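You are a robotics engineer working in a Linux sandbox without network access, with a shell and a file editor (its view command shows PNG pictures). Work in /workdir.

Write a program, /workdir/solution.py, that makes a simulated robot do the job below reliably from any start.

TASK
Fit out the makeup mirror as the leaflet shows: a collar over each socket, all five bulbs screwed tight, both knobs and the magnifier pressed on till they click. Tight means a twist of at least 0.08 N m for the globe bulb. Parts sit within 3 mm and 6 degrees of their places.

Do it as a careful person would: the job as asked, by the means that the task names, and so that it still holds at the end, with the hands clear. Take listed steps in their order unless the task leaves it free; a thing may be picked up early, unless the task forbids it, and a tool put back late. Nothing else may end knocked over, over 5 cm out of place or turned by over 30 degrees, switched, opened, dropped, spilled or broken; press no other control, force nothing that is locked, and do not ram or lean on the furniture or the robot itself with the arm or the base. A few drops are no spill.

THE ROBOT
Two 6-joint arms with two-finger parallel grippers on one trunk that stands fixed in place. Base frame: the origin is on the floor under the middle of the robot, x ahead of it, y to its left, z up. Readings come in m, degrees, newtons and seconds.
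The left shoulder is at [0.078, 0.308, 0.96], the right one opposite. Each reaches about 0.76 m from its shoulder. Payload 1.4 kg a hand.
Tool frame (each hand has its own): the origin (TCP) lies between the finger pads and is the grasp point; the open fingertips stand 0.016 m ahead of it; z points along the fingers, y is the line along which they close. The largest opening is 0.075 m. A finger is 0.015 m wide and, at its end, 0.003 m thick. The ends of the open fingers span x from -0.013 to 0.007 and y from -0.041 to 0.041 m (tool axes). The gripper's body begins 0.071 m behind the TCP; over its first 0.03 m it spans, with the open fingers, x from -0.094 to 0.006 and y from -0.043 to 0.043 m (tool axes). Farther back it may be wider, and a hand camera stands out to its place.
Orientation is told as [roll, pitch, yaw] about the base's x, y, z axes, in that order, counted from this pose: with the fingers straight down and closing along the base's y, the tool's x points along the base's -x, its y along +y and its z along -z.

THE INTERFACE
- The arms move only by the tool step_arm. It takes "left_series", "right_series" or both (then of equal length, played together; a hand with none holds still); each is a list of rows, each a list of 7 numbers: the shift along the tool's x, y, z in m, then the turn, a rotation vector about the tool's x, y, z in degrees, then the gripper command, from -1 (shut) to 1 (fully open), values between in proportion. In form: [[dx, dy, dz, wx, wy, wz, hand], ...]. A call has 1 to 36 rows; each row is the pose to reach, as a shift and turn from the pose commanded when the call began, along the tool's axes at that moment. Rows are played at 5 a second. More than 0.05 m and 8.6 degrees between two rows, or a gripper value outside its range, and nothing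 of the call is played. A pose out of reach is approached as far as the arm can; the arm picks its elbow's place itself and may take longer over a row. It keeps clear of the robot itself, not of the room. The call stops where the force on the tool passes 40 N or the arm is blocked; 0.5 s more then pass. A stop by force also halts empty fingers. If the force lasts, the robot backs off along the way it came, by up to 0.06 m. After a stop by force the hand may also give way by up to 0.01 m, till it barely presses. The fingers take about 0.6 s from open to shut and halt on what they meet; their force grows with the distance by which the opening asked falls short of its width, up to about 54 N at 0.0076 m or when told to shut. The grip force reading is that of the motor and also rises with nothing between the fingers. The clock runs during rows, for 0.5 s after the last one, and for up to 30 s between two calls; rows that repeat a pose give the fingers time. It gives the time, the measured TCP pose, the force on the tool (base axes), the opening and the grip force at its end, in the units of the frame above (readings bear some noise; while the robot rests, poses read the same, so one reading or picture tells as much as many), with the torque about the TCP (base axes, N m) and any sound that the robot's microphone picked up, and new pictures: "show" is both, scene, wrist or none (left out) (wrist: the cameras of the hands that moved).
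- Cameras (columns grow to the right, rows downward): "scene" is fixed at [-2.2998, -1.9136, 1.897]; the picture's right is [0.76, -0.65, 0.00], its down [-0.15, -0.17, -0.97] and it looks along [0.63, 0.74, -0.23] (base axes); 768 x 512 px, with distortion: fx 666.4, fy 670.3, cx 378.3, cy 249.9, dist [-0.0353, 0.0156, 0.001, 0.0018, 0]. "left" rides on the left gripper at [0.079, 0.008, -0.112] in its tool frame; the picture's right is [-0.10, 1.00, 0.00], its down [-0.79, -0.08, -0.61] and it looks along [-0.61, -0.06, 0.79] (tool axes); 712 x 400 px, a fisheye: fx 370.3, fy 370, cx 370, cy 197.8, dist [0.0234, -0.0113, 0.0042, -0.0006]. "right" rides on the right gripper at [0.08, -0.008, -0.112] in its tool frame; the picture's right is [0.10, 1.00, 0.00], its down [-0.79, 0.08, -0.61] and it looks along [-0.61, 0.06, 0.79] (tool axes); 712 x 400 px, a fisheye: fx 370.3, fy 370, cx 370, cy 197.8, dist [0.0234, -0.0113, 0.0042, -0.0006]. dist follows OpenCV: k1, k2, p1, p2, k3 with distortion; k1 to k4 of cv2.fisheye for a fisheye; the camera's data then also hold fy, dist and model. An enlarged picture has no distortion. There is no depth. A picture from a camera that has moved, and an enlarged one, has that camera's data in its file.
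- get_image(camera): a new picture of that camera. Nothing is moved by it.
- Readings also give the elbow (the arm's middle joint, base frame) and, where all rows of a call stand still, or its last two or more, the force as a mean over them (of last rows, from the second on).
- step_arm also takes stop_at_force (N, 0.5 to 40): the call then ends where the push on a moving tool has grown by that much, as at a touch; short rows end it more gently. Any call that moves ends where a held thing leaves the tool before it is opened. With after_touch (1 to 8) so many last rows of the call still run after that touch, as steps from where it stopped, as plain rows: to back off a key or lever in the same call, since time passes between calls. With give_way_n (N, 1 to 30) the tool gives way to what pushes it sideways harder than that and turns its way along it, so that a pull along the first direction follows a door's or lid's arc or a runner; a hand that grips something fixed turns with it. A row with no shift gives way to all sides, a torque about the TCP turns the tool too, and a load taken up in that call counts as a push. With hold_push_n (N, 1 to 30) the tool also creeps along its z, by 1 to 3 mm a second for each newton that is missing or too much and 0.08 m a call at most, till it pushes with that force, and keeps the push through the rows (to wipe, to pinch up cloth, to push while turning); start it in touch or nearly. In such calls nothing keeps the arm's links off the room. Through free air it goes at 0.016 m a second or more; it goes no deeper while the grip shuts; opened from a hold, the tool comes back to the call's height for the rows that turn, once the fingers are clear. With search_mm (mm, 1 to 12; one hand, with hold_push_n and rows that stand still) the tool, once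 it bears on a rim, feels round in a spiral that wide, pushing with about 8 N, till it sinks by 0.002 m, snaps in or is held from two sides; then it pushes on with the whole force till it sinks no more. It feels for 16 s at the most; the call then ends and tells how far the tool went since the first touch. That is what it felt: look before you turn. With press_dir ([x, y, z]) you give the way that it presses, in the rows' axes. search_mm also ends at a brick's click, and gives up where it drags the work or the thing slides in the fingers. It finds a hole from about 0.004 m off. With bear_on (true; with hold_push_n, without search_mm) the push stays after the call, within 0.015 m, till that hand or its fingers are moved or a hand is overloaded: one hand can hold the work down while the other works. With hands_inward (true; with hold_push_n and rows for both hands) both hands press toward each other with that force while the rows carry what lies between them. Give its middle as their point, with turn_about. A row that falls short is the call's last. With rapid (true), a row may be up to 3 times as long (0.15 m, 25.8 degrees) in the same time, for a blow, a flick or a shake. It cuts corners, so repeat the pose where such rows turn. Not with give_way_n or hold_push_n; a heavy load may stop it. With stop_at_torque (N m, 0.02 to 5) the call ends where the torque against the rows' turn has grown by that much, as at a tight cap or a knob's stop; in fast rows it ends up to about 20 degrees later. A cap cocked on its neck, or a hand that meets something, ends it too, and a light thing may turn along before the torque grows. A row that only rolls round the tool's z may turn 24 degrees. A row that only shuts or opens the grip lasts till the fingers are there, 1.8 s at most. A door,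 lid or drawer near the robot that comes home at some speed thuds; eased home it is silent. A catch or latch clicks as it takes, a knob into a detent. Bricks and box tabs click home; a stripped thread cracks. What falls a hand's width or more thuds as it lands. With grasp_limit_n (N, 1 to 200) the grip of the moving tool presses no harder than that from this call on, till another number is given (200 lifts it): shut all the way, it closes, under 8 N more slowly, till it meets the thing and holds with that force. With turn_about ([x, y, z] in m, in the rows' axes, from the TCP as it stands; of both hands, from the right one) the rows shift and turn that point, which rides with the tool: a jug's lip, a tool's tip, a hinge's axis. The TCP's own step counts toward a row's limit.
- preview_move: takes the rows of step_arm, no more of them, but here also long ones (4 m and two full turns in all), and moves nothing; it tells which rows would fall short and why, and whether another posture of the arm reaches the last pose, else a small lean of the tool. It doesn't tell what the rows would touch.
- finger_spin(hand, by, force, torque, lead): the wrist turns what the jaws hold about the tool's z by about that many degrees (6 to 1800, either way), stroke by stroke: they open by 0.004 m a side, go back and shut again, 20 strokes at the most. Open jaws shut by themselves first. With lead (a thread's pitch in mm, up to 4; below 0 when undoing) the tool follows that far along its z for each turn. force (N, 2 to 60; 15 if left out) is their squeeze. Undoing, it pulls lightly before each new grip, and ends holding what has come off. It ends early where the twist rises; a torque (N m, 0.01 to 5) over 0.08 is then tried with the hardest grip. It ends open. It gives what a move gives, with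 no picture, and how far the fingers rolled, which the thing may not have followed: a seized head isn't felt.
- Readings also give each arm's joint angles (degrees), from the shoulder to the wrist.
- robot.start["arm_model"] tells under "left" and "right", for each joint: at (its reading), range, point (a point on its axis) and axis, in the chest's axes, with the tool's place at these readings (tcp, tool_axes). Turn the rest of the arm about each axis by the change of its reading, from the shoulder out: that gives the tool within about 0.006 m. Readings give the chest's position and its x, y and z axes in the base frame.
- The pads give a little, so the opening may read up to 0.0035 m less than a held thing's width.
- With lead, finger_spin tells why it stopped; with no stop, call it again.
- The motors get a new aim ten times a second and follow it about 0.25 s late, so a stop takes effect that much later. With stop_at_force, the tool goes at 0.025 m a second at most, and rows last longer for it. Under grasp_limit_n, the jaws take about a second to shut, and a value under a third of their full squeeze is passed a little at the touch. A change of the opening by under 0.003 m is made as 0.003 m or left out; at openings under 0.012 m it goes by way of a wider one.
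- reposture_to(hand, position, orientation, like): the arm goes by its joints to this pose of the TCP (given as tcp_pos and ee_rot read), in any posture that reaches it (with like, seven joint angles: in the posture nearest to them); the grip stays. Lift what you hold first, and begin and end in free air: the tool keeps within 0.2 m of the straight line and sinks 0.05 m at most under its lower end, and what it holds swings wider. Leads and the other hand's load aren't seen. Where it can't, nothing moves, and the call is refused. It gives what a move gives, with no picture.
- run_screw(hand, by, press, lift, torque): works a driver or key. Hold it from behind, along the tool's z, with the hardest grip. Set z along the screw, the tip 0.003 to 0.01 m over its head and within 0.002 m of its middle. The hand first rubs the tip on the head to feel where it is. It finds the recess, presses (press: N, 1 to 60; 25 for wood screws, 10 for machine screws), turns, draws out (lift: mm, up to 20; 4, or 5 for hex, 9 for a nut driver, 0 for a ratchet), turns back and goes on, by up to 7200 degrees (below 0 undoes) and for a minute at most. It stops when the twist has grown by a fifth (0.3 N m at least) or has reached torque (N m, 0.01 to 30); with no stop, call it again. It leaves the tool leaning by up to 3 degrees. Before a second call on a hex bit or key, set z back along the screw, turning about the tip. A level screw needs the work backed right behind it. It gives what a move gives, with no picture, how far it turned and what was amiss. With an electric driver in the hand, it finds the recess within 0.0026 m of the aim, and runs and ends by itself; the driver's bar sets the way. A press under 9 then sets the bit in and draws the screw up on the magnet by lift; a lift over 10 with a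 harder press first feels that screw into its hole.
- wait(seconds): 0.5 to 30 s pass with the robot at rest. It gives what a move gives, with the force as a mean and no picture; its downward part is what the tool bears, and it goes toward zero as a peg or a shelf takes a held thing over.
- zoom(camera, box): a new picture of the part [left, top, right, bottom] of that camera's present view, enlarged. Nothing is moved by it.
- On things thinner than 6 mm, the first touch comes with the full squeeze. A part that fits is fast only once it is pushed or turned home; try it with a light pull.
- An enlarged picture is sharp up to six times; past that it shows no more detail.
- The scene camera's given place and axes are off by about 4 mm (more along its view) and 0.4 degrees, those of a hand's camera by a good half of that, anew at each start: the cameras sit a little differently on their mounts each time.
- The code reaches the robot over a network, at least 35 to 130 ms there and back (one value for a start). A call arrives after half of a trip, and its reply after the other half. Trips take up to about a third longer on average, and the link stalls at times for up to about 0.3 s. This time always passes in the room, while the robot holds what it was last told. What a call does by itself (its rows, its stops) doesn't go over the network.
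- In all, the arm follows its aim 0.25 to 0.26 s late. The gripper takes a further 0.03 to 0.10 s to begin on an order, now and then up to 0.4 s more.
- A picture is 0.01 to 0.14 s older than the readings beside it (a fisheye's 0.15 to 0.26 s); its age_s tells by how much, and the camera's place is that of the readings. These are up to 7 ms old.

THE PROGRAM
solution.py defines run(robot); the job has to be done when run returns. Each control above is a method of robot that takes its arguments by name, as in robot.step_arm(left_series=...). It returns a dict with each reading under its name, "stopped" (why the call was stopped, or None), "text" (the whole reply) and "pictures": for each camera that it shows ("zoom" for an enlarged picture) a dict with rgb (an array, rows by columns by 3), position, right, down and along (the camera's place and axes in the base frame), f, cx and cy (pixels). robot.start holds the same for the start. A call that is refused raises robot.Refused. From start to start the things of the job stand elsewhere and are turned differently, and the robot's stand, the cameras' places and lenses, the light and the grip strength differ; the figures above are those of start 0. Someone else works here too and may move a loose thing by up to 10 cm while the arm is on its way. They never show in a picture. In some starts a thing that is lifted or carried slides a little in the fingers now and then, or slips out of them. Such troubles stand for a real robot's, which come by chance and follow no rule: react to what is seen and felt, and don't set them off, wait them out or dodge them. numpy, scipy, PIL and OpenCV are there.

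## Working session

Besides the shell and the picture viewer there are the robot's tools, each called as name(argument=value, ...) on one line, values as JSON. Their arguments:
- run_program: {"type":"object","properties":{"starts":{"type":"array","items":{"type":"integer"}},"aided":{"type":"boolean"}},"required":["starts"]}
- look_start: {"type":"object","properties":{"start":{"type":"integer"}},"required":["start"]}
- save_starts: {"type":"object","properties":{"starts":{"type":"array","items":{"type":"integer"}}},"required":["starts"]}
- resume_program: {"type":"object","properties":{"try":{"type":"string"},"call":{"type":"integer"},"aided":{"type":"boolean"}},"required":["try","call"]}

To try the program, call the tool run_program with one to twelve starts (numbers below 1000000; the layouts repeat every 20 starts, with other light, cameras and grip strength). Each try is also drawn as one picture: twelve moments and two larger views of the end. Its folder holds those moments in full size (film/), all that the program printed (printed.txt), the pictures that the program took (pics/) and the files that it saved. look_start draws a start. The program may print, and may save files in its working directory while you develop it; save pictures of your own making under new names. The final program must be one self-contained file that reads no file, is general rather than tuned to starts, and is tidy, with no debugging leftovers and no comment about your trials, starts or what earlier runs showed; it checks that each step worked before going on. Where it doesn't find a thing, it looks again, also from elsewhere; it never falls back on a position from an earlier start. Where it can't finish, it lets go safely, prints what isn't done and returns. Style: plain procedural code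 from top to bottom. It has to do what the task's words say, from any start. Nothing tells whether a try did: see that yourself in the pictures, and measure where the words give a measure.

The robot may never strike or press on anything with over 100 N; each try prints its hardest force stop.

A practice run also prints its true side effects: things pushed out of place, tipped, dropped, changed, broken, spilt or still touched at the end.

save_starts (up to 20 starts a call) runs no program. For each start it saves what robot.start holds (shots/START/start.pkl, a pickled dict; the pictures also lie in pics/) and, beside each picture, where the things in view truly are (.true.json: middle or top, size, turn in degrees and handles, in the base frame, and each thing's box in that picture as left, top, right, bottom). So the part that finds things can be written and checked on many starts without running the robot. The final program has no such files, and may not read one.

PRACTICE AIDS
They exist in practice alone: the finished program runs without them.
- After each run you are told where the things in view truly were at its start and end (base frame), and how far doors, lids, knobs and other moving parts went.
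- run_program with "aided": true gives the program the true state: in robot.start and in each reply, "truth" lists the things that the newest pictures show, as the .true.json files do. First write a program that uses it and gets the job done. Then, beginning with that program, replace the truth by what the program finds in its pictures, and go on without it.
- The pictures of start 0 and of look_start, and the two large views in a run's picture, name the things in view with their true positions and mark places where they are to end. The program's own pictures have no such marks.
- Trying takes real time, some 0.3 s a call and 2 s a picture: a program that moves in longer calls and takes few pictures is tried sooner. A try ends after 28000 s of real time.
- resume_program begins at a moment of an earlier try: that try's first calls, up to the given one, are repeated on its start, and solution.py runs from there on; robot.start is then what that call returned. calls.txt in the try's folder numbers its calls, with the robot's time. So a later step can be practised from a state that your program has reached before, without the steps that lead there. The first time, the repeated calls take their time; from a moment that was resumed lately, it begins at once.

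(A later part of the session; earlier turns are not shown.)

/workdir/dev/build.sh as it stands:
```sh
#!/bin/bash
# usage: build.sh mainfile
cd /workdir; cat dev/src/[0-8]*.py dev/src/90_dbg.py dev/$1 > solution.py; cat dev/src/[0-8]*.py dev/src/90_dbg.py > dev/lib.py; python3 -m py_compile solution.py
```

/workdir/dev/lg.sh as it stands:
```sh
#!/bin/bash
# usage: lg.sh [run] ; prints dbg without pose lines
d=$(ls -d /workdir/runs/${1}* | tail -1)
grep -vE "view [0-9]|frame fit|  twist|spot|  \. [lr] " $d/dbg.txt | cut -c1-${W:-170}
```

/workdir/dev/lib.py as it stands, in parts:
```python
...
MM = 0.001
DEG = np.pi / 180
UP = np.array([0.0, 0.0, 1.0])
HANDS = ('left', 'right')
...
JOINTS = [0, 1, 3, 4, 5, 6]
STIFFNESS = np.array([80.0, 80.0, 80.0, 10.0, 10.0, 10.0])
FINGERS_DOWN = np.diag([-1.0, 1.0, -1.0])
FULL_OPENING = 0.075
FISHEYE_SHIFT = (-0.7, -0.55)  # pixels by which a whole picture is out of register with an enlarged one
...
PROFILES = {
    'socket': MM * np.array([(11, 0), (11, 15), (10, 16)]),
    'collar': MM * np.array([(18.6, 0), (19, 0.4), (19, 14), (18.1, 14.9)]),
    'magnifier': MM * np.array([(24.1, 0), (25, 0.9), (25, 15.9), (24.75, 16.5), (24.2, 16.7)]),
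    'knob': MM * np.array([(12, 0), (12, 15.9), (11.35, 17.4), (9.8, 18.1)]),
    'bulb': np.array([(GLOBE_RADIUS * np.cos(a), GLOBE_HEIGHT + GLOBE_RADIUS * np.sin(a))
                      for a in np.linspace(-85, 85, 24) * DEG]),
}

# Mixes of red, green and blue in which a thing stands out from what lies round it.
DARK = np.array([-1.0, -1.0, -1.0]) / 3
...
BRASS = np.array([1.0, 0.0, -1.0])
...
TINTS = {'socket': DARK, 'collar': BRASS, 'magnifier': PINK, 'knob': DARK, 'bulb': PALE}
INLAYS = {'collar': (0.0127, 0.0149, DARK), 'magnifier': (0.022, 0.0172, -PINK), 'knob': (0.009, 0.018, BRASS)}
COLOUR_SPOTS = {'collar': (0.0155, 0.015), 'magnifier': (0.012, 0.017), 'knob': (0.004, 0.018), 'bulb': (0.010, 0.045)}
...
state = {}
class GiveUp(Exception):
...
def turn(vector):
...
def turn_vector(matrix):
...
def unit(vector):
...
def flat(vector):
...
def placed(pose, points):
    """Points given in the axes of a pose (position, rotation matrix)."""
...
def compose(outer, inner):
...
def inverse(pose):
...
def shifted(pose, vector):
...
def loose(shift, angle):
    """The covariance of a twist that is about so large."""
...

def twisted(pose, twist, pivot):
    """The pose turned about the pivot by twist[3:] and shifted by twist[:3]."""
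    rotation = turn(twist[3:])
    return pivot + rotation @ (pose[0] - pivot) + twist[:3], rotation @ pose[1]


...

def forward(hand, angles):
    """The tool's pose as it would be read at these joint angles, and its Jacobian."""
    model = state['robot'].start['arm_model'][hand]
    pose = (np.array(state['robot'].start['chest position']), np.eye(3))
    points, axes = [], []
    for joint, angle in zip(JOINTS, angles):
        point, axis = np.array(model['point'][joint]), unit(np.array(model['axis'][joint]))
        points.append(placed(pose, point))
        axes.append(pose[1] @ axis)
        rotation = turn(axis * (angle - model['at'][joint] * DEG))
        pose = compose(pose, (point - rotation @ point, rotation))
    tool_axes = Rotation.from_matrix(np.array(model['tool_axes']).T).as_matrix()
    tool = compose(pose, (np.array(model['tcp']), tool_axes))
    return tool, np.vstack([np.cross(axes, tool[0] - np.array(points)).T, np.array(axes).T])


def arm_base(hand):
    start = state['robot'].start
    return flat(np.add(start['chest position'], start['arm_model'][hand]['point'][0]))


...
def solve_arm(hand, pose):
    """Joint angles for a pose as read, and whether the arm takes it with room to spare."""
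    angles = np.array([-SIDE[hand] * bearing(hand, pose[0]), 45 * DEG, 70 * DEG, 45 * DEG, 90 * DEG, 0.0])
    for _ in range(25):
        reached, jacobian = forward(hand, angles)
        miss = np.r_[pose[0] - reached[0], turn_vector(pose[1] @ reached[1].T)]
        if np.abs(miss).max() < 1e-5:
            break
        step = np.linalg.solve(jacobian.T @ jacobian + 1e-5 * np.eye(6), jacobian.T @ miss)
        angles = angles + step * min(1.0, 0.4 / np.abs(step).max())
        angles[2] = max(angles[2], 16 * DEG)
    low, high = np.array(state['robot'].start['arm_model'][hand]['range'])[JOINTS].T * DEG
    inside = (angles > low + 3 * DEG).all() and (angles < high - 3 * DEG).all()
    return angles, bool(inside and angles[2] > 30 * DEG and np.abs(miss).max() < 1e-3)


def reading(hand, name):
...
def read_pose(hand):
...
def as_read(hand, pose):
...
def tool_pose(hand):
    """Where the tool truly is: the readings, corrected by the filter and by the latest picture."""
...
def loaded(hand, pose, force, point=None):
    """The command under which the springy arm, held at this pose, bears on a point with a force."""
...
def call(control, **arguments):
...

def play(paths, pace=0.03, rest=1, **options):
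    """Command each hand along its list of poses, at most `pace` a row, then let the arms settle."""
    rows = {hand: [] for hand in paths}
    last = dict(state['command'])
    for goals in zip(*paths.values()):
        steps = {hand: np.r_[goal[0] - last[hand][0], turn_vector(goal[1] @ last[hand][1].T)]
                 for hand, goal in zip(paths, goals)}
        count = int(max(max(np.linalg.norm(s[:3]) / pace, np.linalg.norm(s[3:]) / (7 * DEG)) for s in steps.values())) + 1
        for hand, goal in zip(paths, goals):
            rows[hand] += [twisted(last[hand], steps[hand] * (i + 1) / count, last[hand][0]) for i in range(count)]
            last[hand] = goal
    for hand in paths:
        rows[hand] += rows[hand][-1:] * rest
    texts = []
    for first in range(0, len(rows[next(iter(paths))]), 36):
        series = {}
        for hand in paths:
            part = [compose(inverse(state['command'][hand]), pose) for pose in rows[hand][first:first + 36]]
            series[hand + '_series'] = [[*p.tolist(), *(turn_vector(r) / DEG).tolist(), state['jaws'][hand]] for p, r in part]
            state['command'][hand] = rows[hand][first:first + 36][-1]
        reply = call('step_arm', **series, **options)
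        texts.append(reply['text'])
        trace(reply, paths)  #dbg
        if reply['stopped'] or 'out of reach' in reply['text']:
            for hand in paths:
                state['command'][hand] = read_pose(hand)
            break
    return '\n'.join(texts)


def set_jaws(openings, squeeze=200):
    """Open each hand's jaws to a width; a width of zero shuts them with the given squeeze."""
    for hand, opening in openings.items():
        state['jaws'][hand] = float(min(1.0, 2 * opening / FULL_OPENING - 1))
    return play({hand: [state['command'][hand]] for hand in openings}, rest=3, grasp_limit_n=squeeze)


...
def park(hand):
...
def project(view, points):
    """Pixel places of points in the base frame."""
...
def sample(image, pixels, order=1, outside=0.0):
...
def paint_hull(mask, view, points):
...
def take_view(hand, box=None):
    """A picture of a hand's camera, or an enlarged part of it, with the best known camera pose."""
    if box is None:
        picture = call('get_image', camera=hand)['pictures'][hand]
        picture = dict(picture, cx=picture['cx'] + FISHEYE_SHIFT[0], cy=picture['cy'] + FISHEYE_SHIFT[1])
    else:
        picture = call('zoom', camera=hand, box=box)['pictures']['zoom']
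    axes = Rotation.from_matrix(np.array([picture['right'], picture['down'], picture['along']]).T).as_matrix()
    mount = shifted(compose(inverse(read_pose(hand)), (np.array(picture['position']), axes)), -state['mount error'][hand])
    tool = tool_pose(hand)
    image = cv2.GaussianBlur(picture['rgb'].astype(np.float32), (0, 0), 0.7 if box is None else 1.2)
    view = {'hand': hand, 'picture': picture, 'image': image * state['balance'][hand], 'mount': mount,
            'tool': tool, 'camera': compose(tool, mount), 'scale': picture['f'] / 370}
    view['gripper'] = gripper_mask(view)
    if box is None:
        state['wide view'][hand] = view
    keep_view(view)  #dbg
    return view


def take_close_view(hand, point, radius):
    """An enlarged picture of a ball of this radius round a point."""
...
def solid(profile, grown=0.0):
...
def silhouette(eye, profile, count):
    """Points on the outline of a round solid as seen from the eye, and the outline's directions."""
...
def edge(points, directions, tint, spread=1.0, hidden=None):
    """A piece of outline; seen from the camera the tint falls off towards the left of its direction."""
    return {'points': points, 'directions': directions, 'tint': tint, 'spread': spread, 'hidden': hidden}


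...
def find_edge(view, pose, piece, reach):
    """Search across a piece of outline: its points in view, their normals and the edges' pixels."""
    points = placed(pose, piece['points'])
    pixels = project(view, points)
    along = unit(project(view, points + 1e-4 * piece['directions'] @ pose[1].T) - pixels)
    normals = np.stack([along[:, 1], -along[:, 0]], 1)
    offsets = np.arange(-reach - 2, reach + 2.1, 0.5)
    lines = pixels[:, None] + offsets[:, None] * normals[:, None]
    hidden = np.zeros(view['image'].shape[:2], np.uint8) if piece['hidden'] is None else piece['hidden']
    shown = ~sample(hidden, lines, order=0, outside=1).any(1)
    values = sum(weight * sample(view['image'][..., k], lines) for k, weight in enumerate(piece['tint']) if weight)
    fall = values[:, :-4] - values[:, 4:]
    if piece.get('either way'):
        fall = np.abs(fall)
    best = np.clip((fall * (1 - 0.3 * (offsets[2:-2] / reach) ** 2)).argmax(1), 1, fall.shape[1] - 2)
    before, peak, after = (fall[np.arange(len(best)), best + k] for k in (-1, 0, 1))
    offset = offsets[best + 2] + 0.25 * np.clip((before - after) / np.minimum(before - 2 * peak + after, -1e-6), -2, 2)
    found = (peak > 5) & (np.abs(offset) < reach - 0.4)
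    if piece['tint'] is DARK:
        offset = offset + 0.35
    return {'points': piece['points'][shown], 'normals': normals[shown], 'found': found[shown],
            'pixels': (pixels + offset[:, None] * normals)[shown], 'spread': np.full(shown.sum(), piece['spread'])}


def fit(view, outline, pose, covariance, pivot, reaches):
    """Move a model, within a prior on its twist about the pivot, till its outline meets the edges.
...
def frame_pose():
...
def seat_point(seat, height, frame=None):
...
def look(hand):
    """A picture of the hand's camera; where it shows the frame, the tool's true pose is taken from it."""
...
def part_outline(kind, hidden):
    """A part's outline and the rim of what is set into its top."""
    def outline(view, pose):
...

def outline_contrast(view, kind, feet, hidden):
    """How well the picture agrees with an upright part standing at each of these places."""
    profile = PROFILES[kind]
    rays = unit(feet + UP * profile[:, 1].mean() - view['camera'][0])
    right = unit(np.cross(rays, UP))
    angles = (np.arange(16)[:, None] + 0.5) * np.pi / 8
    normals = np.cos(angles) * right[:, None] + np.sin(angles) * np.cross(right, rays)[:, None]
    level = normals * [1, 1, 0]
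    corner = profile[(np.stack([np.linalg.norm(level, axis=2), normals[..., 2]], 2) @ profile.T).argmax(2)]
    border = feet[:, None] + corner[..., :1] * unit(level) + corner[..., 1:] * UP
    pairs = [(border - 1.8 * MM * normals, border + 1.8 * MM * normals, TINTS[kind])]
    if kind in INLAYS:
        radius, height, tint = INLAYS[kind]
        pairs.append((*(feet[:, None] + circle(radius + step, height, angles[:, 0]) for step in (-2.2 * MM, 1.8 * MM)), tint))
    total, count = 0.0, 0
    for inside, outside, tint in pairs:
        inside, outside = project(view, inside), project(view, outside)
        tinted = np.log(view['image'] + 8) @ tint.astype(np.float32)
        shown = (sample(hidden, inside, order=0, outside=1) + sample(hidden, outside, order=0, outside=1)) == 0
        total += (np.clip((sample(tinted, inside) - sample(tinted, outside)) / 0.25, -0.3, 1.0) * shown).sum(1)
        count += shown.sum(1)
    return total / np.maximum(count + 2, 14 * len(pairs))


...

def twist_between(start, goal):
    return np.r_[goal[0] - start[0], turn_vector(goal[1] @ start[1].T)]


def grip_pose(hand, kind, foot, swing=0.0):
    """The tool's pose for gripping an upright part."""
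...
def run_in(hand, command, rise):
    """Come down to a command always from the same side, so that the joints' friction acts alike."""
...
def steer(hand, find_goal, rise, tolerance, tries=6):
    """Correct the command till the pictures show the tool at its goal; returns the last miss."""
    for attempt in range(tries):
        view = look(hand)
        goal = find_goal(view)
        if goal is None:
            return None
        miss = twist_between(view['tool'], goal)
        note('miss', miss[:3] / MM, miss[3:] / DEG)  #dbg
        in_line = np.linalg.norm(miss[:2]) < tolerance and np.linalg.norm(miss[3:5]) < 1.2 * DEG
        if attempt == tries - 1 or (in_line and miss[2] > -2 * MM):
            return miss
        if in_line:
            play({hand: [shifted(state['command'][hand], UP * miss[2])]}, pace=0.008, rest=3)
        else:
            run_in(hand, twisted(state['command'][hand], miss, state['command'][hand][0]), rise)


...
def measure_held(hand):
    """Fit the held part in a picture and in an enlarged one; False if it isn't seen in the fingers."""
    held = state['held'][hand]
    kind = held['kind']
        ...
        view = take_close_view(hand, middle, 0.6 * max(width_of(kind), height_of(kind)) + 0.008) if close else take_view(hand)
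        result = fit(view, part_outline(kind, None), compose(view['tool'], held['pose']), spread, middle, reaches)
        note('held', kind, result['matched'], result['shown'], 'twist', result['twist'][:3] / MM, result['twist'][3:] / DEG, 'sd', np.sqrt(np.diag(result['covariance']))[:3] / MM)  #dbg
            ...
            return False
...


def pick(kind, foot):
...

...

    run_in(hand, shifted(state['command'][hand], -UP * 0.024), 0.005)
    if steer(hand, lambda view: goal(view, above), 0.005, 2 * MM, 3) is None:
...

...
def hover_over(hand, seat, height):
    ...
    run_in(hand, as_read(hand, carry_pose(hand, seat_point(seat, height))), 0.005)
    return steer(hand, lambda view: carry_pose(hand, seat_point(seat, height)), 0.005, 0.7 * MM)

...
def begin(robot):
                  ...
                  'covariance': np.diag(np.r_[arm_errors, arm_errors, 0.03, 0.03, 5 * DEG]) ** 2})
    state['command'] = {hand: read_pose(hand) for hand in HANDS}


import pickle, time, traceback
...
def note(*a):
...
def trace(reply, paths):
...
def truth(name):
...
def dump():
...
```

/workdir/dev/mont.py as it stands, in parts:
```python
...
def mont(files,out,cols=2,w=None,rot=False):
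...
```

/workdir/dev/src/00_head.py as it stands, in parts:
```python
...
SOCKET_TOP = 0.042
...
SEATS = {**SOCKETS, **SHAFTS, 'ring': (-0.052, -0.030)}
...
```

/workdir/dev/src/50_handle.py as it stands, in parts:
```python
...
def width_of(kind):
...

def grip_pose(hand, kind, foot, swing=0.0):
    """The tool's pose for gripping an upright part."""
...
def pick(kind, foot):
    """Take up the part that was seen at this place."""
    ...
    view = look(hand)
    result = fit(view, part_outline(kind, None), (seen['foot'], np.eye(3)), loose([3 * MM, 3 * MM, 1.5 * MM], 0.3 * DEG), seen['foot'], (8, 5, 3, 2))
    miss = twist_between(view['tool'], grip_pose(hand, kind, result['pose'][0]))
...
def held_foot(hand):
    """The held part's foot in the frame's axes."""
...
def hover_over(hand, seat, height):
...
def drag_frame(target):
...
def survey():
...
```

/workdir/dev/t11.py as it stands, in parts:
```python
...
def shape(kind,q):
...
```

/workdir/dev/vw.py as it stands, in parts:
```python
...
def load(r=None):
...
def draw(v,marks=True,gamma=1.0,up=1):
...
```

```bash
cd /workdir; dev/lg.sh | grep -E "fine| d |Error|line" | head -30; python3 - <<'E'
import pickle,glob,numpy as np
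np.set_printoptions(precision=2,suppress=True,linewidth=200)
L=pickle.load(open(sorted(glob.glob('/workdir/runs/*'))[-1]+'/joints.pkl','rb'))
for h in ('left','right'):
    l=[x for x in L if x[0]==h]; n=len(l)//3
    for k in range(3):
        a=np.degrees(np.array([x[1:4] for x in l[k*n:(k+1)*n]])); d=a[:,1]-a[:,0]; e=a[:,1]-a[:,2]
        print(h,a[:,1].mean(0).round(0),' '.join('| %+.2f(%.2f) %+.2f(%.2f)'%(e[d[:,j]>1.2,j].mean(),e[d[:,j]>1.2,j].std(),e[d[:,j]<-1.2,j].mean(),e[d[:,j]<-1.2,j].std()) for j in range(6)))
E
```

```text
  45.1 d [-1.3 1.4 1.3 -4.9 -2.5 -0.0] [10.1 -3.5 -14.2]
  54.7 fine left (1.8 0.1 -3.0) (2.8 0.2 2.8) (-1.5 0.6 2.5) (0.2 0.3 5.2) (0.3 0.2 5.3) after 4 down (0.5 0.1 8.5)
  64.7 fine left (3.4 -0.1 -3.0) (1.9 -1.0 1.4) (1.8 -0.5 2.5) (-1.0 -0.4 2.1) (-1.1 0.7 2.9) after 4 down (-2.7 0.2 3.9)
  74.5 fine left (-1.6 0.6 -3.0) (-1.2 0.5 -0.5) (-0.9 0.3 -0.2) (0.4 -0.3 0.1) (0.6 -0.3 -0.0) after 4 down (0.9 0.2 1.9)
  88.8 d [-1.3 0.9 1.3 -4.9 -2.5 0.0] [12.6 -0.7 -10.1]
  98.5 fine left (1.6 0.4 -3.0) (1.3 -0.6 1.6) (1.9 -1.0 2.9) (-1.2 -0.1 1.7) (-2.3 -0.1 2.1) after 4 down (-2.6 -0.2 3.2)
 108.3 fine left (0.7 -1.1 -3.0) (-0.2 -0.4 -2.0) (0.5 0.1 1.6) (0.5 0.0 1.6) (0.4 -0.1 1.8) after 4 down (-1.3 -0.3 2.2)
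 118.2 fine left (-0.7 -0.4 -3.0) (-0.3 -0.3 -1.8) (-0.7 -0.3 -1.6) (0.2 0.3 0.5) (0.3 -0.6 0.1) after 4 down (-0.4 -0.7 0.3)
 132.3 d [-1.3 2.0 1.3 -5.2 -2.5 -0.0] [9.4 0.0 -13.9]
 141.9 fine left (1.6 1.9 -3.0) (1.3 -0.0 0.2) (-1.0 0.3 -0.0) (-1.2 0.3 -0.0) (-0.2 0.2 1.7) after 4 down (-0.4 0.1 3.9)
 151.7 fine left (-0.1 -0.7 -3.0) (0.3 -0.7 0.6) (1.1 0.5 2.5) (1.0 0.4 2.6) (0.8 0.4 2.7) after 4 down (-0.8 0.2 3.5)
 161.5 fine left (-1.2 -1.4 -3.0) (0.7 -1.2 0.4) (1.0 -0.9 1.6) (-2.0 -0.1 2.3) (0.9 0.3 4.8) after 4 down (0.5 0.6 6.6)
 179.6 d [1.3 1.5 1.3 -5.0 2.5 0.0] [7.0 8.0 -14.1]
 189.3 fine right (-4.5 3.5 -3.0) (-2.6 0.1 0.5) (-0.7 0.1 3.1) (0.3 -0.1 3.9) (0.3 -0.1 4.0) after 4 down (0.2 -0.2 5.8)
 199.2 fine right (-0.2 -0.2 -3.0) (0.3 -0.1 -0.7) (-0.0 -0.3 -0.2) (-0.0 0.3 -0.5) (0.0 0.1 -0.5) after 4 down (-0.0 0.0 3.5)
 209.1 fine right (-0.7 0.6 -3.0) (0.8 0.2 0.2) (0.8 0.2 0.2) (0.8 -1.1 0.4) (-0.5 -1.4 -0.1) after 4 down (-1.9 -1.3 1.9)
 222.9 d [1.3 1.0 1.3 -4.8 2.5 -0.0] [7.2 9.7 -10.7]
 232.6 fine right (-2.5 -1.2 -3.0) (-1.2 -1.5 0.2) (1.7 -0.5 3.0) (1.3 0.4 3.1) (-0.2 0.4 2.5) after 4 down (-1.2 0.1 2.3)
 242.4 fine right (-1.1 0.8 -3.0) (0.0 -1.3 -0.5) (-0.1 -1.5 -0.5) (-0.1 -0.1 -0.4) (-0.2 -0.1 -0.3) after 4 down (-0.8 -0.4 0.3)
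 252.2 fine right (-1.4 -0.1 -3.0) (-1.9 -1.3 -1.5) (-0.8 0.3 0.2) (1.7 -0.1 3.3) (-0.6 -0.2 1.2) after 4 down (-0.7 -0.3 2.0)
 266.7 d [1.3 2.0 1.3 -5.3 2.5 0.0] [8.4 4.3 -13.7]
 276.1 fine right (-0.9 2.0 -3.0) (-0.2 0.5 -0.4) (-0.6 0.4 0.5) (0.9 -0.3 1.9) (0.8 -0.3 2.1) after 4 down (-0.2 -0.7 4.9)
 286.0 fine right (0.2 1.2 -3.0) (1.3 0.0 0.3) (1.7 0.3 2.1) (-2.7 0.8 1.2) (-1.9 -1.2 2.2) after 4 down (-0.5 -1.1 5.3)
 295.6 fine right (-2.6 -2.4 -3.0) (1.1 -0.5 0.2) (-1.2 0.3 0.1) (-0.9 0.7 0.8) (-0.7 0.5 1.4) after 4 down (0.7 -0.3 4.2)
left [34. 36. 88. 39. 90. -3.] | +0.27(0.08) -0.27(0.19) | +0.62(0.27) -0.82(0.28) | +0.14(0.36) -0.80(0.55) | +0.55(0.23) -0.32(0.29) | +0.34(0.04) -0.23(0.16) | +0.60(0.09) -0.48(0.06)
left [27. 53. 61. 40. 89. -3.] | +0.12(0.19) -0.31(0.07) | +1.30(0.00) -0.84(0.19) | +0.03(0.33) -0.30(0.24) | +0.32(0.19) -0.26(0.14) | +0.36(0.23) -0.35(0.13) | +0.42(0.03) -0.21(0.08)
left [ 13.  24. 110.  20.  89.  -3.] | +0.28(0.10) -0.24(0.07) | +0.59(0.16) -0.69(0.28) | +0.18(0.41) -0.57(0.65) | +0.26(0.35) -0.42(0.25) | +0.29(0.10) -0.26(0.10) | +0.54(0.04) -0.24(0.05)
right [34. 34. 91. 36. 88.  3.] | +0.23(0.12) -0.16(0.16) | +0.38(0.18) -0.93(0.25) | +0.09(0.34) -0.30(0.48) | +0.19(0.36) -0.44(0.33) | +0.41(0.12) -0.22(0.12) | +0.68(0.21) -0.34(0.11)
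right [28. 50. 66. 35. 88.  2.] | +0.19(0.10) -0.28(0.14) | +0.66(0.09) -1.14(0.17) | +0.29(0.11) -0.69(0.22) | +0.35(0.29) -0.56(0.36) | +0.34(0.10) -0.43(0.13) | +0.34(0.24) -0.42(0.04)
right [ 14.  22. 112.  17.  88.   3.] | +0.10(0.07) -0.15(0.04) | +0.42(0.12) -0.81(0.12) | +0.47(0.37) -0.39(0.29) | +0.24(0.44) -0.44(0.30) | +0.25(0.09) -0.25(0.10) | +0.37(0.10) -0.19(0.06)
```

```bash
cd /workdir
python3 - <<'E'
p='/workdir/dev/src/00_head.py'; s=open(p).read()
s=s.replace("FINGERS_DOWN =","FRICTION_LAG = np.array([0.2, 0.65, 0.3, 0.35, 0.3, 0.35]) * DEG\nFINGERS_DOWN =",1)
s=s.replace("[(12, 0), (12, 15.9), (11.35, 17.4), (9.8, 18.1)]","[(12.2, 0), (12.2, 16.2), (11.55, 17.7), (10, 18.4)]").replace("(0.009, 0.018, BRASS)","(0.00917, 0.0184, BRASS)")
s=s.replace("""                      for a in np.linspace(-85, 85, 24) * DEG]),
""","""                      for a in np.linspace(-85, 85, 24) * DEG]),
    'neck': MM * np.array([(11, 12), (11, 22)]),
    'stem': MM * np.array([(6, 0), (6.9, 1.5), (6.9, 12)]),
""")
s=s.replace("def twisted(",'''def twist_between(start, goal):
    return np.r_[goal[0] - start[0], turn_vector(goal[1] @ start[1].T)]


def twisted(''')
s=s.replace('''def twisted(pose, twist, pivot):
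    """The pose turned about the pivot by twist[3:] and shifted by twist[:3]."""
''','''def twisted(pose, twist, pivot=None):
    """The pose turned by twist[3:] about the pivot, or about its own origin, and shifted by twist[:3]."""
    pivot = pose[0] if pivot is None else pivot
''')
open(p,'w').write(s)

p='/workdir/dev/src/10_arm.py'; s=open(p).read()
old=s[s.index("def forward("):s.index("def arm_base(")]
new='''def arm_chain(start, hand):
    """The joints' points, axes and readings and the tool's pose in the posture of the arm's model."""
    model, chest = start['arm_model'][hand], np.array(start['chest position'])
    tool_axes = Rotation.from_matrix(np.array(model['tool_axes']).T).as_matrix()
    points, axes, angles, ranges = (np.array(model[key], float)[JOINTS] for key in ('point', 'axis', 'at', 'range'))
    return {'points': chest + points, 'axes': unit(axes), 'angles': angles * DEG, 'ranges': ranges * DEG,
            'tool': (chest + model['tcp'], tool_axes)}


def forward(hand, angles):
    """The tool's pose as it would be read at these joint angles, and its Jacobian."""
    chain = state['chain'][hand]
    pose = (np.zeros(3), np.eye(3))
    points, axes = [], []
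    for point, axis, angle in zip(chain['points'], chain['axes'], angles - chain['angles']):
        points.append(placed(pose, point))
        axes.append(pose[1] @ axis)
        rotation = turn(axis * angle)
        pose = compose(pose, (point - rotation @ point, rotation))
    tool = compose(pose, chain['tool'])
    return tool, np.vstack([np.cross(axes, tool[0] - np.array(points)).T, np.array(axes).T])


'''
s=s.replace(old,new)
s=s.replace("""    start = state['robot'].start
    return flat(np.add(start['chest position'], start['arm_model'][hand]['point'][0]))""","""    return flat(state['chain'][hand]['points'][0])""")
s=s.replace("np.array(state['robot'].start['arm_model'][hand]['range'])[JOINTS].T * DEG","state['chain'][hand]['ranges'].T")
s=s.replace("miss = np.r_[pose[0] - reached[0], turn_vector(pose[1] @ reached[1].T)]","miss = twist_between(reached, pose)")
old=s[s.index("def play("):s.index("def set_jaws(")]
new='''def led(hand, start, goal):
    """The two ends of a straight move, with each joint commanded ahead by what its friction holds back."""
    ends = [solve_arm(hand, pose)[0] for pose in (start, goal)]
    lead = state['lead'][hand] = np.clip(state['lead'][hand] + 2 * (ends[1] - ends[0]), -FRICTION_LAG, FRICTION_LAG)
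    return [twisted(pose, forward(hand, angles)[1] @ lead) for pose, angles in zip((start, goal), ends)]


def play(paths, pace=0.03, rest=1, turn_pace=6 * DEG, **options):
    """Command each hand along its list of poses, at most `pace` a row, then let the arms settle."""
    rows = {hand: [] for hand in paths}
    for goals in zip(*paths.values()):
        legs = {hand: led(hand, state['command'][hand], goal) for hand, goal in zip(paths, goals)}
        steps = {hand: twist_between(*leg) for hand, leg in legs.items()}
        count = 1 + int(max(max(np.linalg.norm(s[:3]) / pace, np.linalg.norm(s[3:]) / turn_pace) for s in steps.values()))
        for hand, goal in zip(paths, goals):
            rows[hand] += [twisted(legs[hand][0], steps[hand] * (i + 1) / count) for i in range(count)]
            state['command'][hand] = goal
    for hand in paths:
        rows[hand] += rows[hand][-1:] * rest
    texts = []
    for first in range(0, len(rows[hand]), 36):
        series = {}
        for hand in paths:
            part = [compose(inverse(state['sent'][hand]), pose) for pose in rows[hand][first:first + 36]]
            series[hand + '_series'] = [[*p.tolist(), *(turn_vector(r) / DEG).tolist(), state['jaws'][hand]] for p, r in part]
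            state['sent'][hand] = rows[hand][first:first + 36][-1]
        reply = call('step_arm', **series, **options)
        texts.append(reply['text'])
        trace(reply, paths)  #dbg
        if reply['stopped'] or 'out of reach' in reply['text']:
            for hand in paths:
                state['command'][hand] = state['sent'][hand] = read_pose(hand)
                state['lead'][hand] = np.zeros(6)
            break
    return '\\n'.join(texts)


'''
s=s.replace(old,new)
open(p,'w').write(s)

p='/workdir/dev/src/80_start.py'; s=open(p).read()
s=s.replace("    state['command'] = {hand: read_pose(hand) for hand in HANDS}\n","    state['command'] = {hand: read_pose(hand) for hand in HANDS}\n    state['sent'] = dict(state['command'])\n")
s=s.replace("                  'mount error'","                  'chain': {hand: arm_chain(robot.start, hand) for hand in HANDS},\n                  'lead': {hand: np.zeros(6) for hand in HANDS},\n                  'mount error'")
open(p,'w').write(s)

p='/workdir/dev/src/20_see.py'; s=open(p).read()
old=s[s.index("    values = sum(weight"):s.index("    best = np.clip((fall")]
new='''    colours = np.stack([sample(view['image'][..., k], lines) for k in range(3)], 2)
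    change = colours[:, :-4] - colours[:, 4:]
    fall = np.sqrt((change ** 2).mean(2)) if piece['tint'] is None else change @ piece['tint']
'''
s=s.replace(old,new)
s=s.replace('''"""A piece of outline; seen from the camera the tint falls off towards the left of its direction."""''','''"""A piece of outline. Its tint falls off towards the left of its direction; None stands for any change."""''')
open(p,'w').write(s)

p='/workdir/dev/src/35_parts.py'; s=open(p).read()
s=s.replace("def outline_contrast(",'''def bulb_outline(view, pose):
    """The outline of a bulb that is seen whole: globe, neck and threaded stem."""
    eye = placed(inverse(pose), view['camera'][0])
    pieces = []
    for name, count, others in (('bulb', 48, ['neck']), ('neck', 40, ['bulb']), ('stem', 40, ['neck'])):
        points, directions = silhouette(eye, PROFILES[name], count)
        covered = np.zeros(view['image'].shape[:2], np.uint8)
        for other in others:
            paint_hull(covered, view, placed(pose, solid(PROFILES[other], MM)))
        free = sample(covered, project(view, placed(pose, points)), order=0) == 0
        pieces.append(edge(points[free], directions[free], None))
    return pieces


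def outline_contrast(''')
open(p,'w').write(s)

p='/workdir/dev/src/50_handle.py'; s=open(p).read()
s=s.replace('''def twist_between(start, goal):
    return np.r_[goal[0] - start[0], turn_vector(goal[1] @ start[1].T)]


''','')
s=s.replace("result = fit(view, part_outline(kind, None), compose(view['tool']","result = fit(view, bulb_outline if kind == 'bulb' else part_outline(kind, None), compose(view['tool']")
s=s.replace("run_in(hand, twisted(state['command'][hand], miss, state['command'][hand][0]), rise)","run_in(hand, twisted(state['command'][hand], miss * (0.7 if np.linalg.norm(miss[:3]) < 3 * MM else 1.0)), rise)")
s=s.replace("0.005, 0.7 * MM)","0.005, 0.9 * MM)")
s=s.replace("    run_in(hand, shifted(state['command'][hand], -UP * 0.024), 0.005)","    run_in(hand, shifted(state['command'][hand], -UP * 0.02), 0.005)")
open(p,'w').write(s)
E
cat > dev/f2.py <<'E'
import os,sys,pickle
sys.path.insert(0,'/workdir/dev'); os.chdir('/tmp')
from lib import *
import lib
from vw import load, draw
from mont import mont
from scipy.optimize import least_squares
def remake(d,n):
    v=[v for v in d['views'] if v['n']==n][0]
    class R:
        start=d['start']
        def get_image(camera): return {'pictures':{camera:dict(v['picture'],cx=v['picture']['cx']-FISHEYE_SHIFT[0],cy=v['picture']['cy']-FISHEYE_SHIFT[1])}}
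        def zoom(camera,box): return {'pictures':{'zoom':v['picture']}}
    begin(R); state.update(pickle.loads(v['state'])); state['robot']=R
    return take_view(v['hand'],None if 'model' in v['picture'] else [0,0,1,1])
if __name__=='__main__':
    d=load(sys.argv[1]); ims=[]; it=[]
    for n in map(int,sys.argv[2:]):
        z=remake(d,n); pose=compose(z['tool'],state['held']['right']['pose'])
        r=fit(z,bulb_outline,pose,loose(3*MM,4*DEG),placed(pose,UP*0.03),(16,10,6,4,3)); print(r['matched'],r['shown'],r['twist'][:3]/MM,r['twist'][3:]/DEG)
        ims.append(draw(z,up=1)); it.append((z,r['pose']))
    mont(ims,'/workdir/pics/m.png',2)
E
dev/build.sh m_e1.py; python3 dev/f2.py 014 136 143
```

```text
48 72 [ 2.0371  0.2197 -0.764 ] [-0.469  -5.5212 -0.5695]
32 66 [ 1.9941  0.607  -0.1226] [-1.972  -0.7981  0.3739]
```

View /workdir/pics/m.png

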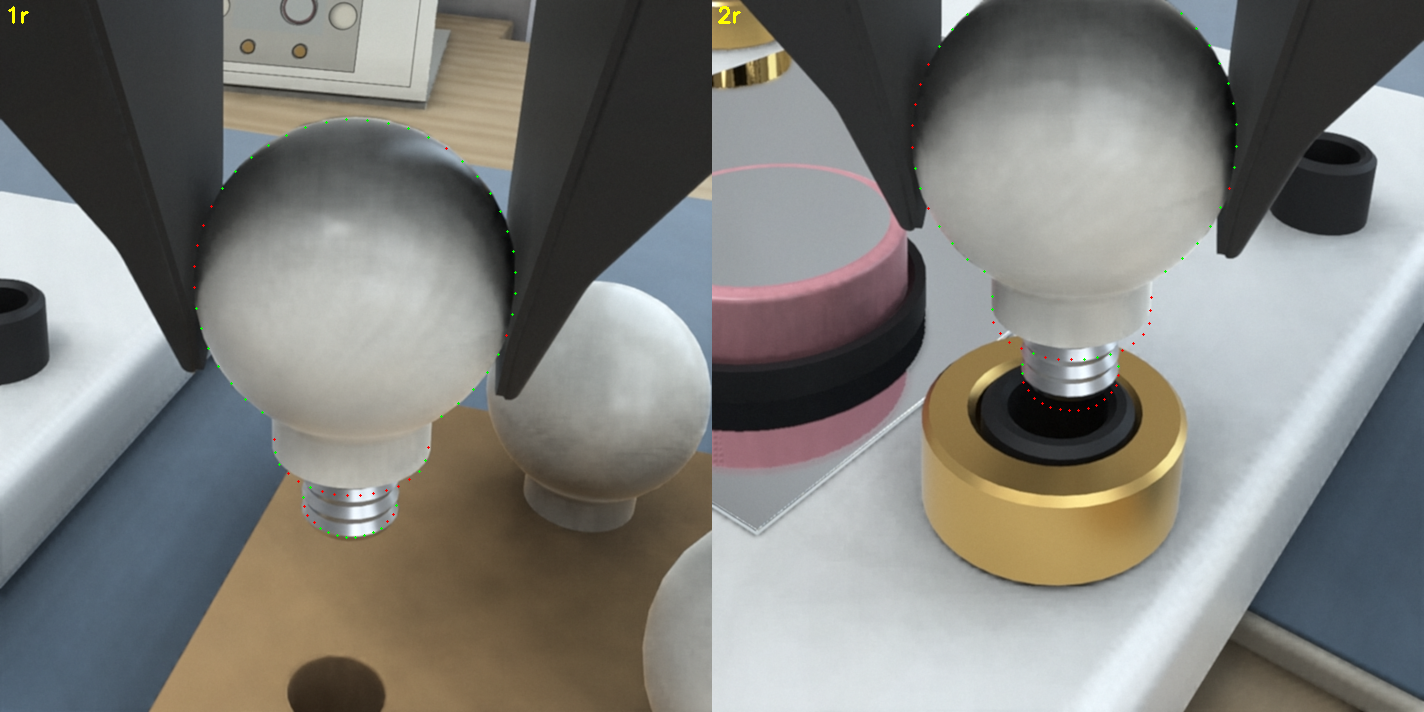

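```bash
cd /workdir; cat > dev/f3.py <<'E'
from f2 import *
d=load(sys.argv[1]); it=[]
def setq(q):
    PROFILES['neck']=MM*np.array([(q[0],14),(q[0],22)]); PROFILES['stem']=MM*np.array([(q[1]-q[3],q[2]),(q[1],q[2]+q[3]),(q[1],14)])
q0=np.array([11,6.9,2.0,0.5]); setq(q0)
for n in map(int,sys.argv[2:]):
    z=remake(d,n); pose=compose(z['tool'],state['held']['right']['pose'])
    r=fit(z,bulb_outline,pose,loose(3*MM,2*DEG),placed(pose,UP*0.03),(16,10,6,4,3)); print(r['matched'],r['shown'],r['twist'][:3]/MM,r['twist'][3:]/DEG); it.append((z,r['pose']))
x=np.r_[q0,np.zeros(6*len(it))]
sc=np.array([MM]*3+[DEG]*3)
for reach in (8,5,3,3):
    setq(x); obs=[]
    for k,(z,pose) in enumerate(it):
        P=twisted(pose,x[4+6*k:10+6*k]*sc,placed(pose,UP*0.039)); obs.append([find_edge(z,P,p,reach) for p in bulb_outline(z,P)])
    xb=x.copy()
    def res(x):
        o=[]
        for k,(z,pose) in enumerate(it):
            P=twisted(pose,x[4+6*k:10+6*k]*sc,placed(pose,UP*0.039))
            for j,e in enumerate(obs[k]):
                p=e['points'].copy()
                if j: p[:,:2]*=x[j-1]/xb[j-1]
                if j==2: p[:,2]+=(x[2]-xb[2])*MM*(p[:,2]<0.006)
                o.append(((project(z,placed(P,p))-e['pixels'])*e['normals']).sum(1)*e['found'])
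        return np.r_[np.concatenate(o),0.1*x[4:],0.1*(x[:4]-q0)]
    x=least_squares(res,x,loss='cauchy',f_scale=0.5).x
print(x); setq(x); ims=[]
for k,(z,pose) in enumerate(it):
    P=twisted(pose,x[4+6*k:10+6*k]*sc,placed(pose,UP*0.039)); z['marks']=[]
    r=fit(z,bulb_outline,P,loose(MM,DEG),placed(pose,UP*0.03),(4,3)); print(r['matched'],r['shown'],'axis',r['pose'][1][:,2]/DEG,np.sqrt(np.diag(r['covariance']))/sc); ims.append(draw(z,up=2)[550:1150,400:1000])
mont(ims,'/workdir/pics/m.png',2)
E
cd dev; python3 f3.py 014 136 143
```

```text
58 74 [ 1.2238 -0.0312 -0.6832] [-1.1896 -2.4214 -0.2547]
43 65 [ 1.9587  0.6042 -0.0745] [-0.9229 -1.9867 -0.0636]
[11.0815  6.9306  2.8504  0.5     0.3766  0.1666 -0.1264 -0.8386  2.0942  0.5129 -0.0881 -0.0701  0.0383 -1.1096  1.5318  6.2173]
67 74 axis [ 0.7866  2.3905 57.2405] [0.1337 0.0491 0.0863 0.1372 0.2411 0.9731]
54 64 axis [-0.4847  2.0466 57.2572] [0.1372 0.0833 0.1025 0.1788 0.2407 0.9713]
```

View /workdir/pics/m.png

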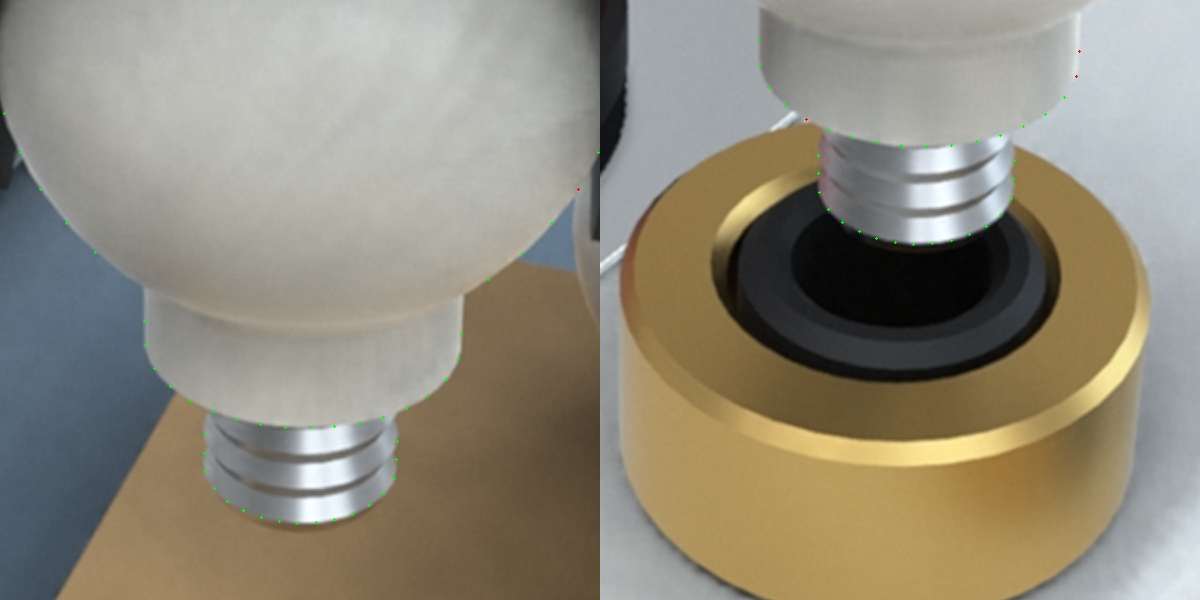

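```bash
cd /workdir; python3 - <<'E'
p='/workdir/dev/src/00_head.py'; s=open(p).read()
s=s.replace("[(11, 12), (11, 22)]","[(11, 14), (11, 22)]").replace("[(6, 0), (6.9, 1.5), (6.9, 12)]","[(6.4, 2.8), (6.9, 3.3), (6.9, 14)]")
open(p,'w').write(s)
p='/workdir/dev/src/35_parts.py'; s=open(p).read()
s=s.replace("pieces.append(edge(points[free], directions[free], None))","pieces.append(edge(points[free], directions[free], None, 2.0 if name == 'stem' else 1.0))")
open(p,'w').write(s)
p='/workdir/dev/src/50_handle.py'; s=open(p).read()
s=s.replace("    result = fit(view, part_outline(kind, None), (seen['foot']","    result = fit(view, globe_outline if kind == 'bulb' else part_outline(kind, None), (seen['foot']")
s=s.replace("def grip_pose(","""def globe_outline(view, pose):
    return bulb_outline(view, pose)[:2]


def grip_pose(""")
open(p,'w').write(s)
E
cat > dev/m_e3.py <<'E'
def tr(name, near=None):
    l = [(t['centre'], t['tilt'], t['yaw']) for t in truth(name)]
    return l if near is None else min(l, key=lambda t: np.linalg.norm(np.array(t[0]) - near))
def let_go(hand):
    set_jaws({hand: width_of(state['held'][hand]['kind']) + 0.014})
    state['held'][hand] = None
    play({hand: [shifted(state['command'][hand], UP * 0.04)]}, pace=0.008)
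def bulb_z(seat):
    hand = 'right'
    look(hand)
    pose = (seat_point(seat, state['bz']), np.eye(3))
    z = take_close_view(hand, placed(pose, UP * 0.033), 0.04)
    r = fit(z, globe_outline, pose, loose([MM, MM, 3 * MM], 2 * DEG), placed(pose, UP * 0.01), (14, 8, 5, 3))
    f = placed(inverse(frame_pose()), r['pose'][0]); state['bz'] = f[2]
    note('  bulb', r['matched'], r['shown'], '%.2f %.2f z %.2f' % (*((f[:2] - SEATS[seat]) / MM), f[2] / MM), 'tilt', r['pose'][1][:2, 2] / DEG, 'T', tr('globe', seat_point(seat, 0.06)), tr('frame'))
def stroke(hand, seat, angle, push, **options):
    tool, axis = tool_pose(hand), seat_point(seat, 0.07)
    base = read_pose(hand); first = as_read(hand, tool); fix = twist_between(first, base)
    path = []
    for a in np.linspace(0, angle, int(angle / (10 * DEG)) + 1):
        pose = twisted(as_read(hand, twisted(tool, [0, 0, 0, 0, 0, -a], axis)), fix)
        path.append(loaded(hand, pose, -UP * push))
    play({hand: path[:1]}, rest=0)
    text = play({hand: path[1:]}, **options)
    turned = twist_between(base, read_pose(hand))[5] / DEG
    note('stroke', '%.1f' % turned, 'T', reading(hand, 'wrist_torque'), 'F', reading(hand, 'contact_force'), 'g %.1f' % reading(hand, 'grip_force'))
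    return text
def run(robot):
    begin(robot)
    try:
        survey()
        drag_frame(np.array([0.53, frame_pose()[0][1], 0]))
        park('right')
        seat = 'near right'
        note('pick', pick('collar', sorted(state['parts']['collar'], key=lambda f: f[1])[0]))
        hover_over('left', seat, SOCKET_TOP + 0.003)
        play({'left': [shifted(state['command']['left'], -UP * 0.021)]}, pace=0.004)
        let_go('left'); state['done'].append(('collar', seat))
        park('left')
        hand = 'right'
        note('pick', pick('bulb', sorted(state['parts']['bulb'], key=lambda f: f[1])[-1]), tr('holder'))
        hover_over(hand, seat, SOCKET_TOP + 0.002)
        state['bz'] = 0.044; bulb_z(seat)
        play({hand: [shifted(state['command'][hand], -UP * 0.016)]}, pace=0.003)
        note('foot', held_foot(hand) / MM, reading(hand, 'contact_force'))
        state['bz'] = held_foot(hand)[2]; bulb_z(seat)
        S = 40 * DEG
        stroke(hand, seat, S, 3, stop_at_torque=0.15)
        state['held'][hand] = None; state['done'].append(('bulb', seat))
        stops = 0
        for k in range(16):
            play({hand: [read_pose(hand)]}, rest=0)
            set_jaws({hand: 0.06})
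            foot = seat_point(seat, state['bz'])
            now = twist_between(grip_pose(hand, 'bulb', foot), tool_pose(hand))[5]
            state['seen offset'][hand] = np.zeros(6)
            play({hand: [as_read(hand, grip_pose(hand, 'bulb', foot, a)) for a in np.linspace(now, S, 6)]}, rest=2)
            bulb_z(seat)
            note('  miss', twist_between(tool_pose(hand), grip_pose(hand, 'bulb', seat_point(seat, state['bz']), S))[:3] / MM)
            set_jaws({hand: 0}, 20)
            text = stroke(hand, seat, 2 * S, 3, stop_at_torque=0.15)
            if 'stopped' in text:
                stops += 1
                if stops == 3: break
        set_jaws({hand: 0.06}); bulb_z(seat)
        play({hand: [shifted(state['command'][hand], UP * 0.06)]}, pace=0.008)
    except Exception:
        note(traceback.format_exc())
    dump()
E
dev/build.sh m_e3.py
```

```text
(no output)
```

run_program(starts=[1], aided=true)

```text
start 1: the program ran to its end; ended at 373 s after 220 calls; force stops 0; side effects: none; picture: runs/016_start1/film.png
truly, at the start (base frame, m): makeup mirror frame middle [0.64, -0.01, 0.769], turned -90.0 degrees; bulb collar middle [0.475, 0.17, 0.755], turned -90.0 degrees; bulb collar middle [0.475, 0.24, 0.755], turned -90.0 degrees; bulb collar middle [0.545, 0.24, 0.755], turned -90.0 degrees; bulb collar middle [0.475, 0.31, 0.755], turned -90.0 degrees; bulb collar middle [0.545, 0.17, 0.755], turned -90.0 degrees; globe bulb middle [0.478, -0.196, 0.784], turned -90.0 degrees; globe bulb middle [0.478, -0.26, 0.784], turned -90.0 degrees; globe bulb middle [0.478, -0.324, 0.784], turned -90.0 degrees; globe bulb middle [0.542, -0.228, 0.784], turned -90.0 degrees; globe bulb middle [0.542, -0.292, 0.784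], turned -90.0 degrees; dimmer knob middle [0.475, -0.395, 0.757], turned -90.0 degrees; dimmer knob middle [0.535, -0.395, 0.757], turned -90.0 degrees; round magnifier middle [0.55, 0.32, 0.757], turned -90.0 degrees; bulb holder middle [0.51, -0.26, 0.758], turned -90.0 degrees
truly, at the end (base frame, m): makeup mirror frame middle [0.518, -0.009, 0.769], turned -90.0 degrees; bulb collar middle [0.456, -0.107, 0.781], turned -119.0 degrees; bulb collar middle [0.475, 0.24, 0.755], turned -90.0 degrees; bulb collar middle [0.545, 0.24, 0.755], turned -90.0 degrees; bulb collar middle [0.475, 0.31, 0.755], turned -90.0 degrees; bulb collar middle [0.545, 0.17, 0.755], turned -90.0 degrees; globe bulb middle [0.457, -0.107, 0.806], turned -76.0 degrees; globe bulb middle [0.476, -0.261, 0.784], turned -89.0 degrees; globe bulb middle [0.477, -0.325, 0.784], turned -89.0 degrees; globe bulb middle [0.54, -0.228, 0.784], turned -89.0 degrees; globe bulb middle [0.541, -0.292, 0.784], turned -89.0 degrees; dimmer knob middle [0.475, -0.395, 0.757], turned -90.0 degrees; round magnifier middle [0.55, 0.32, 0.757], turned -90.0 degrees; bulb holder middle [0.508, -0.26, 0.758], turned -89.0 degrees; blue felt board middle [0.615, -0.01, 0.744], turned -90.0 degrees
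```

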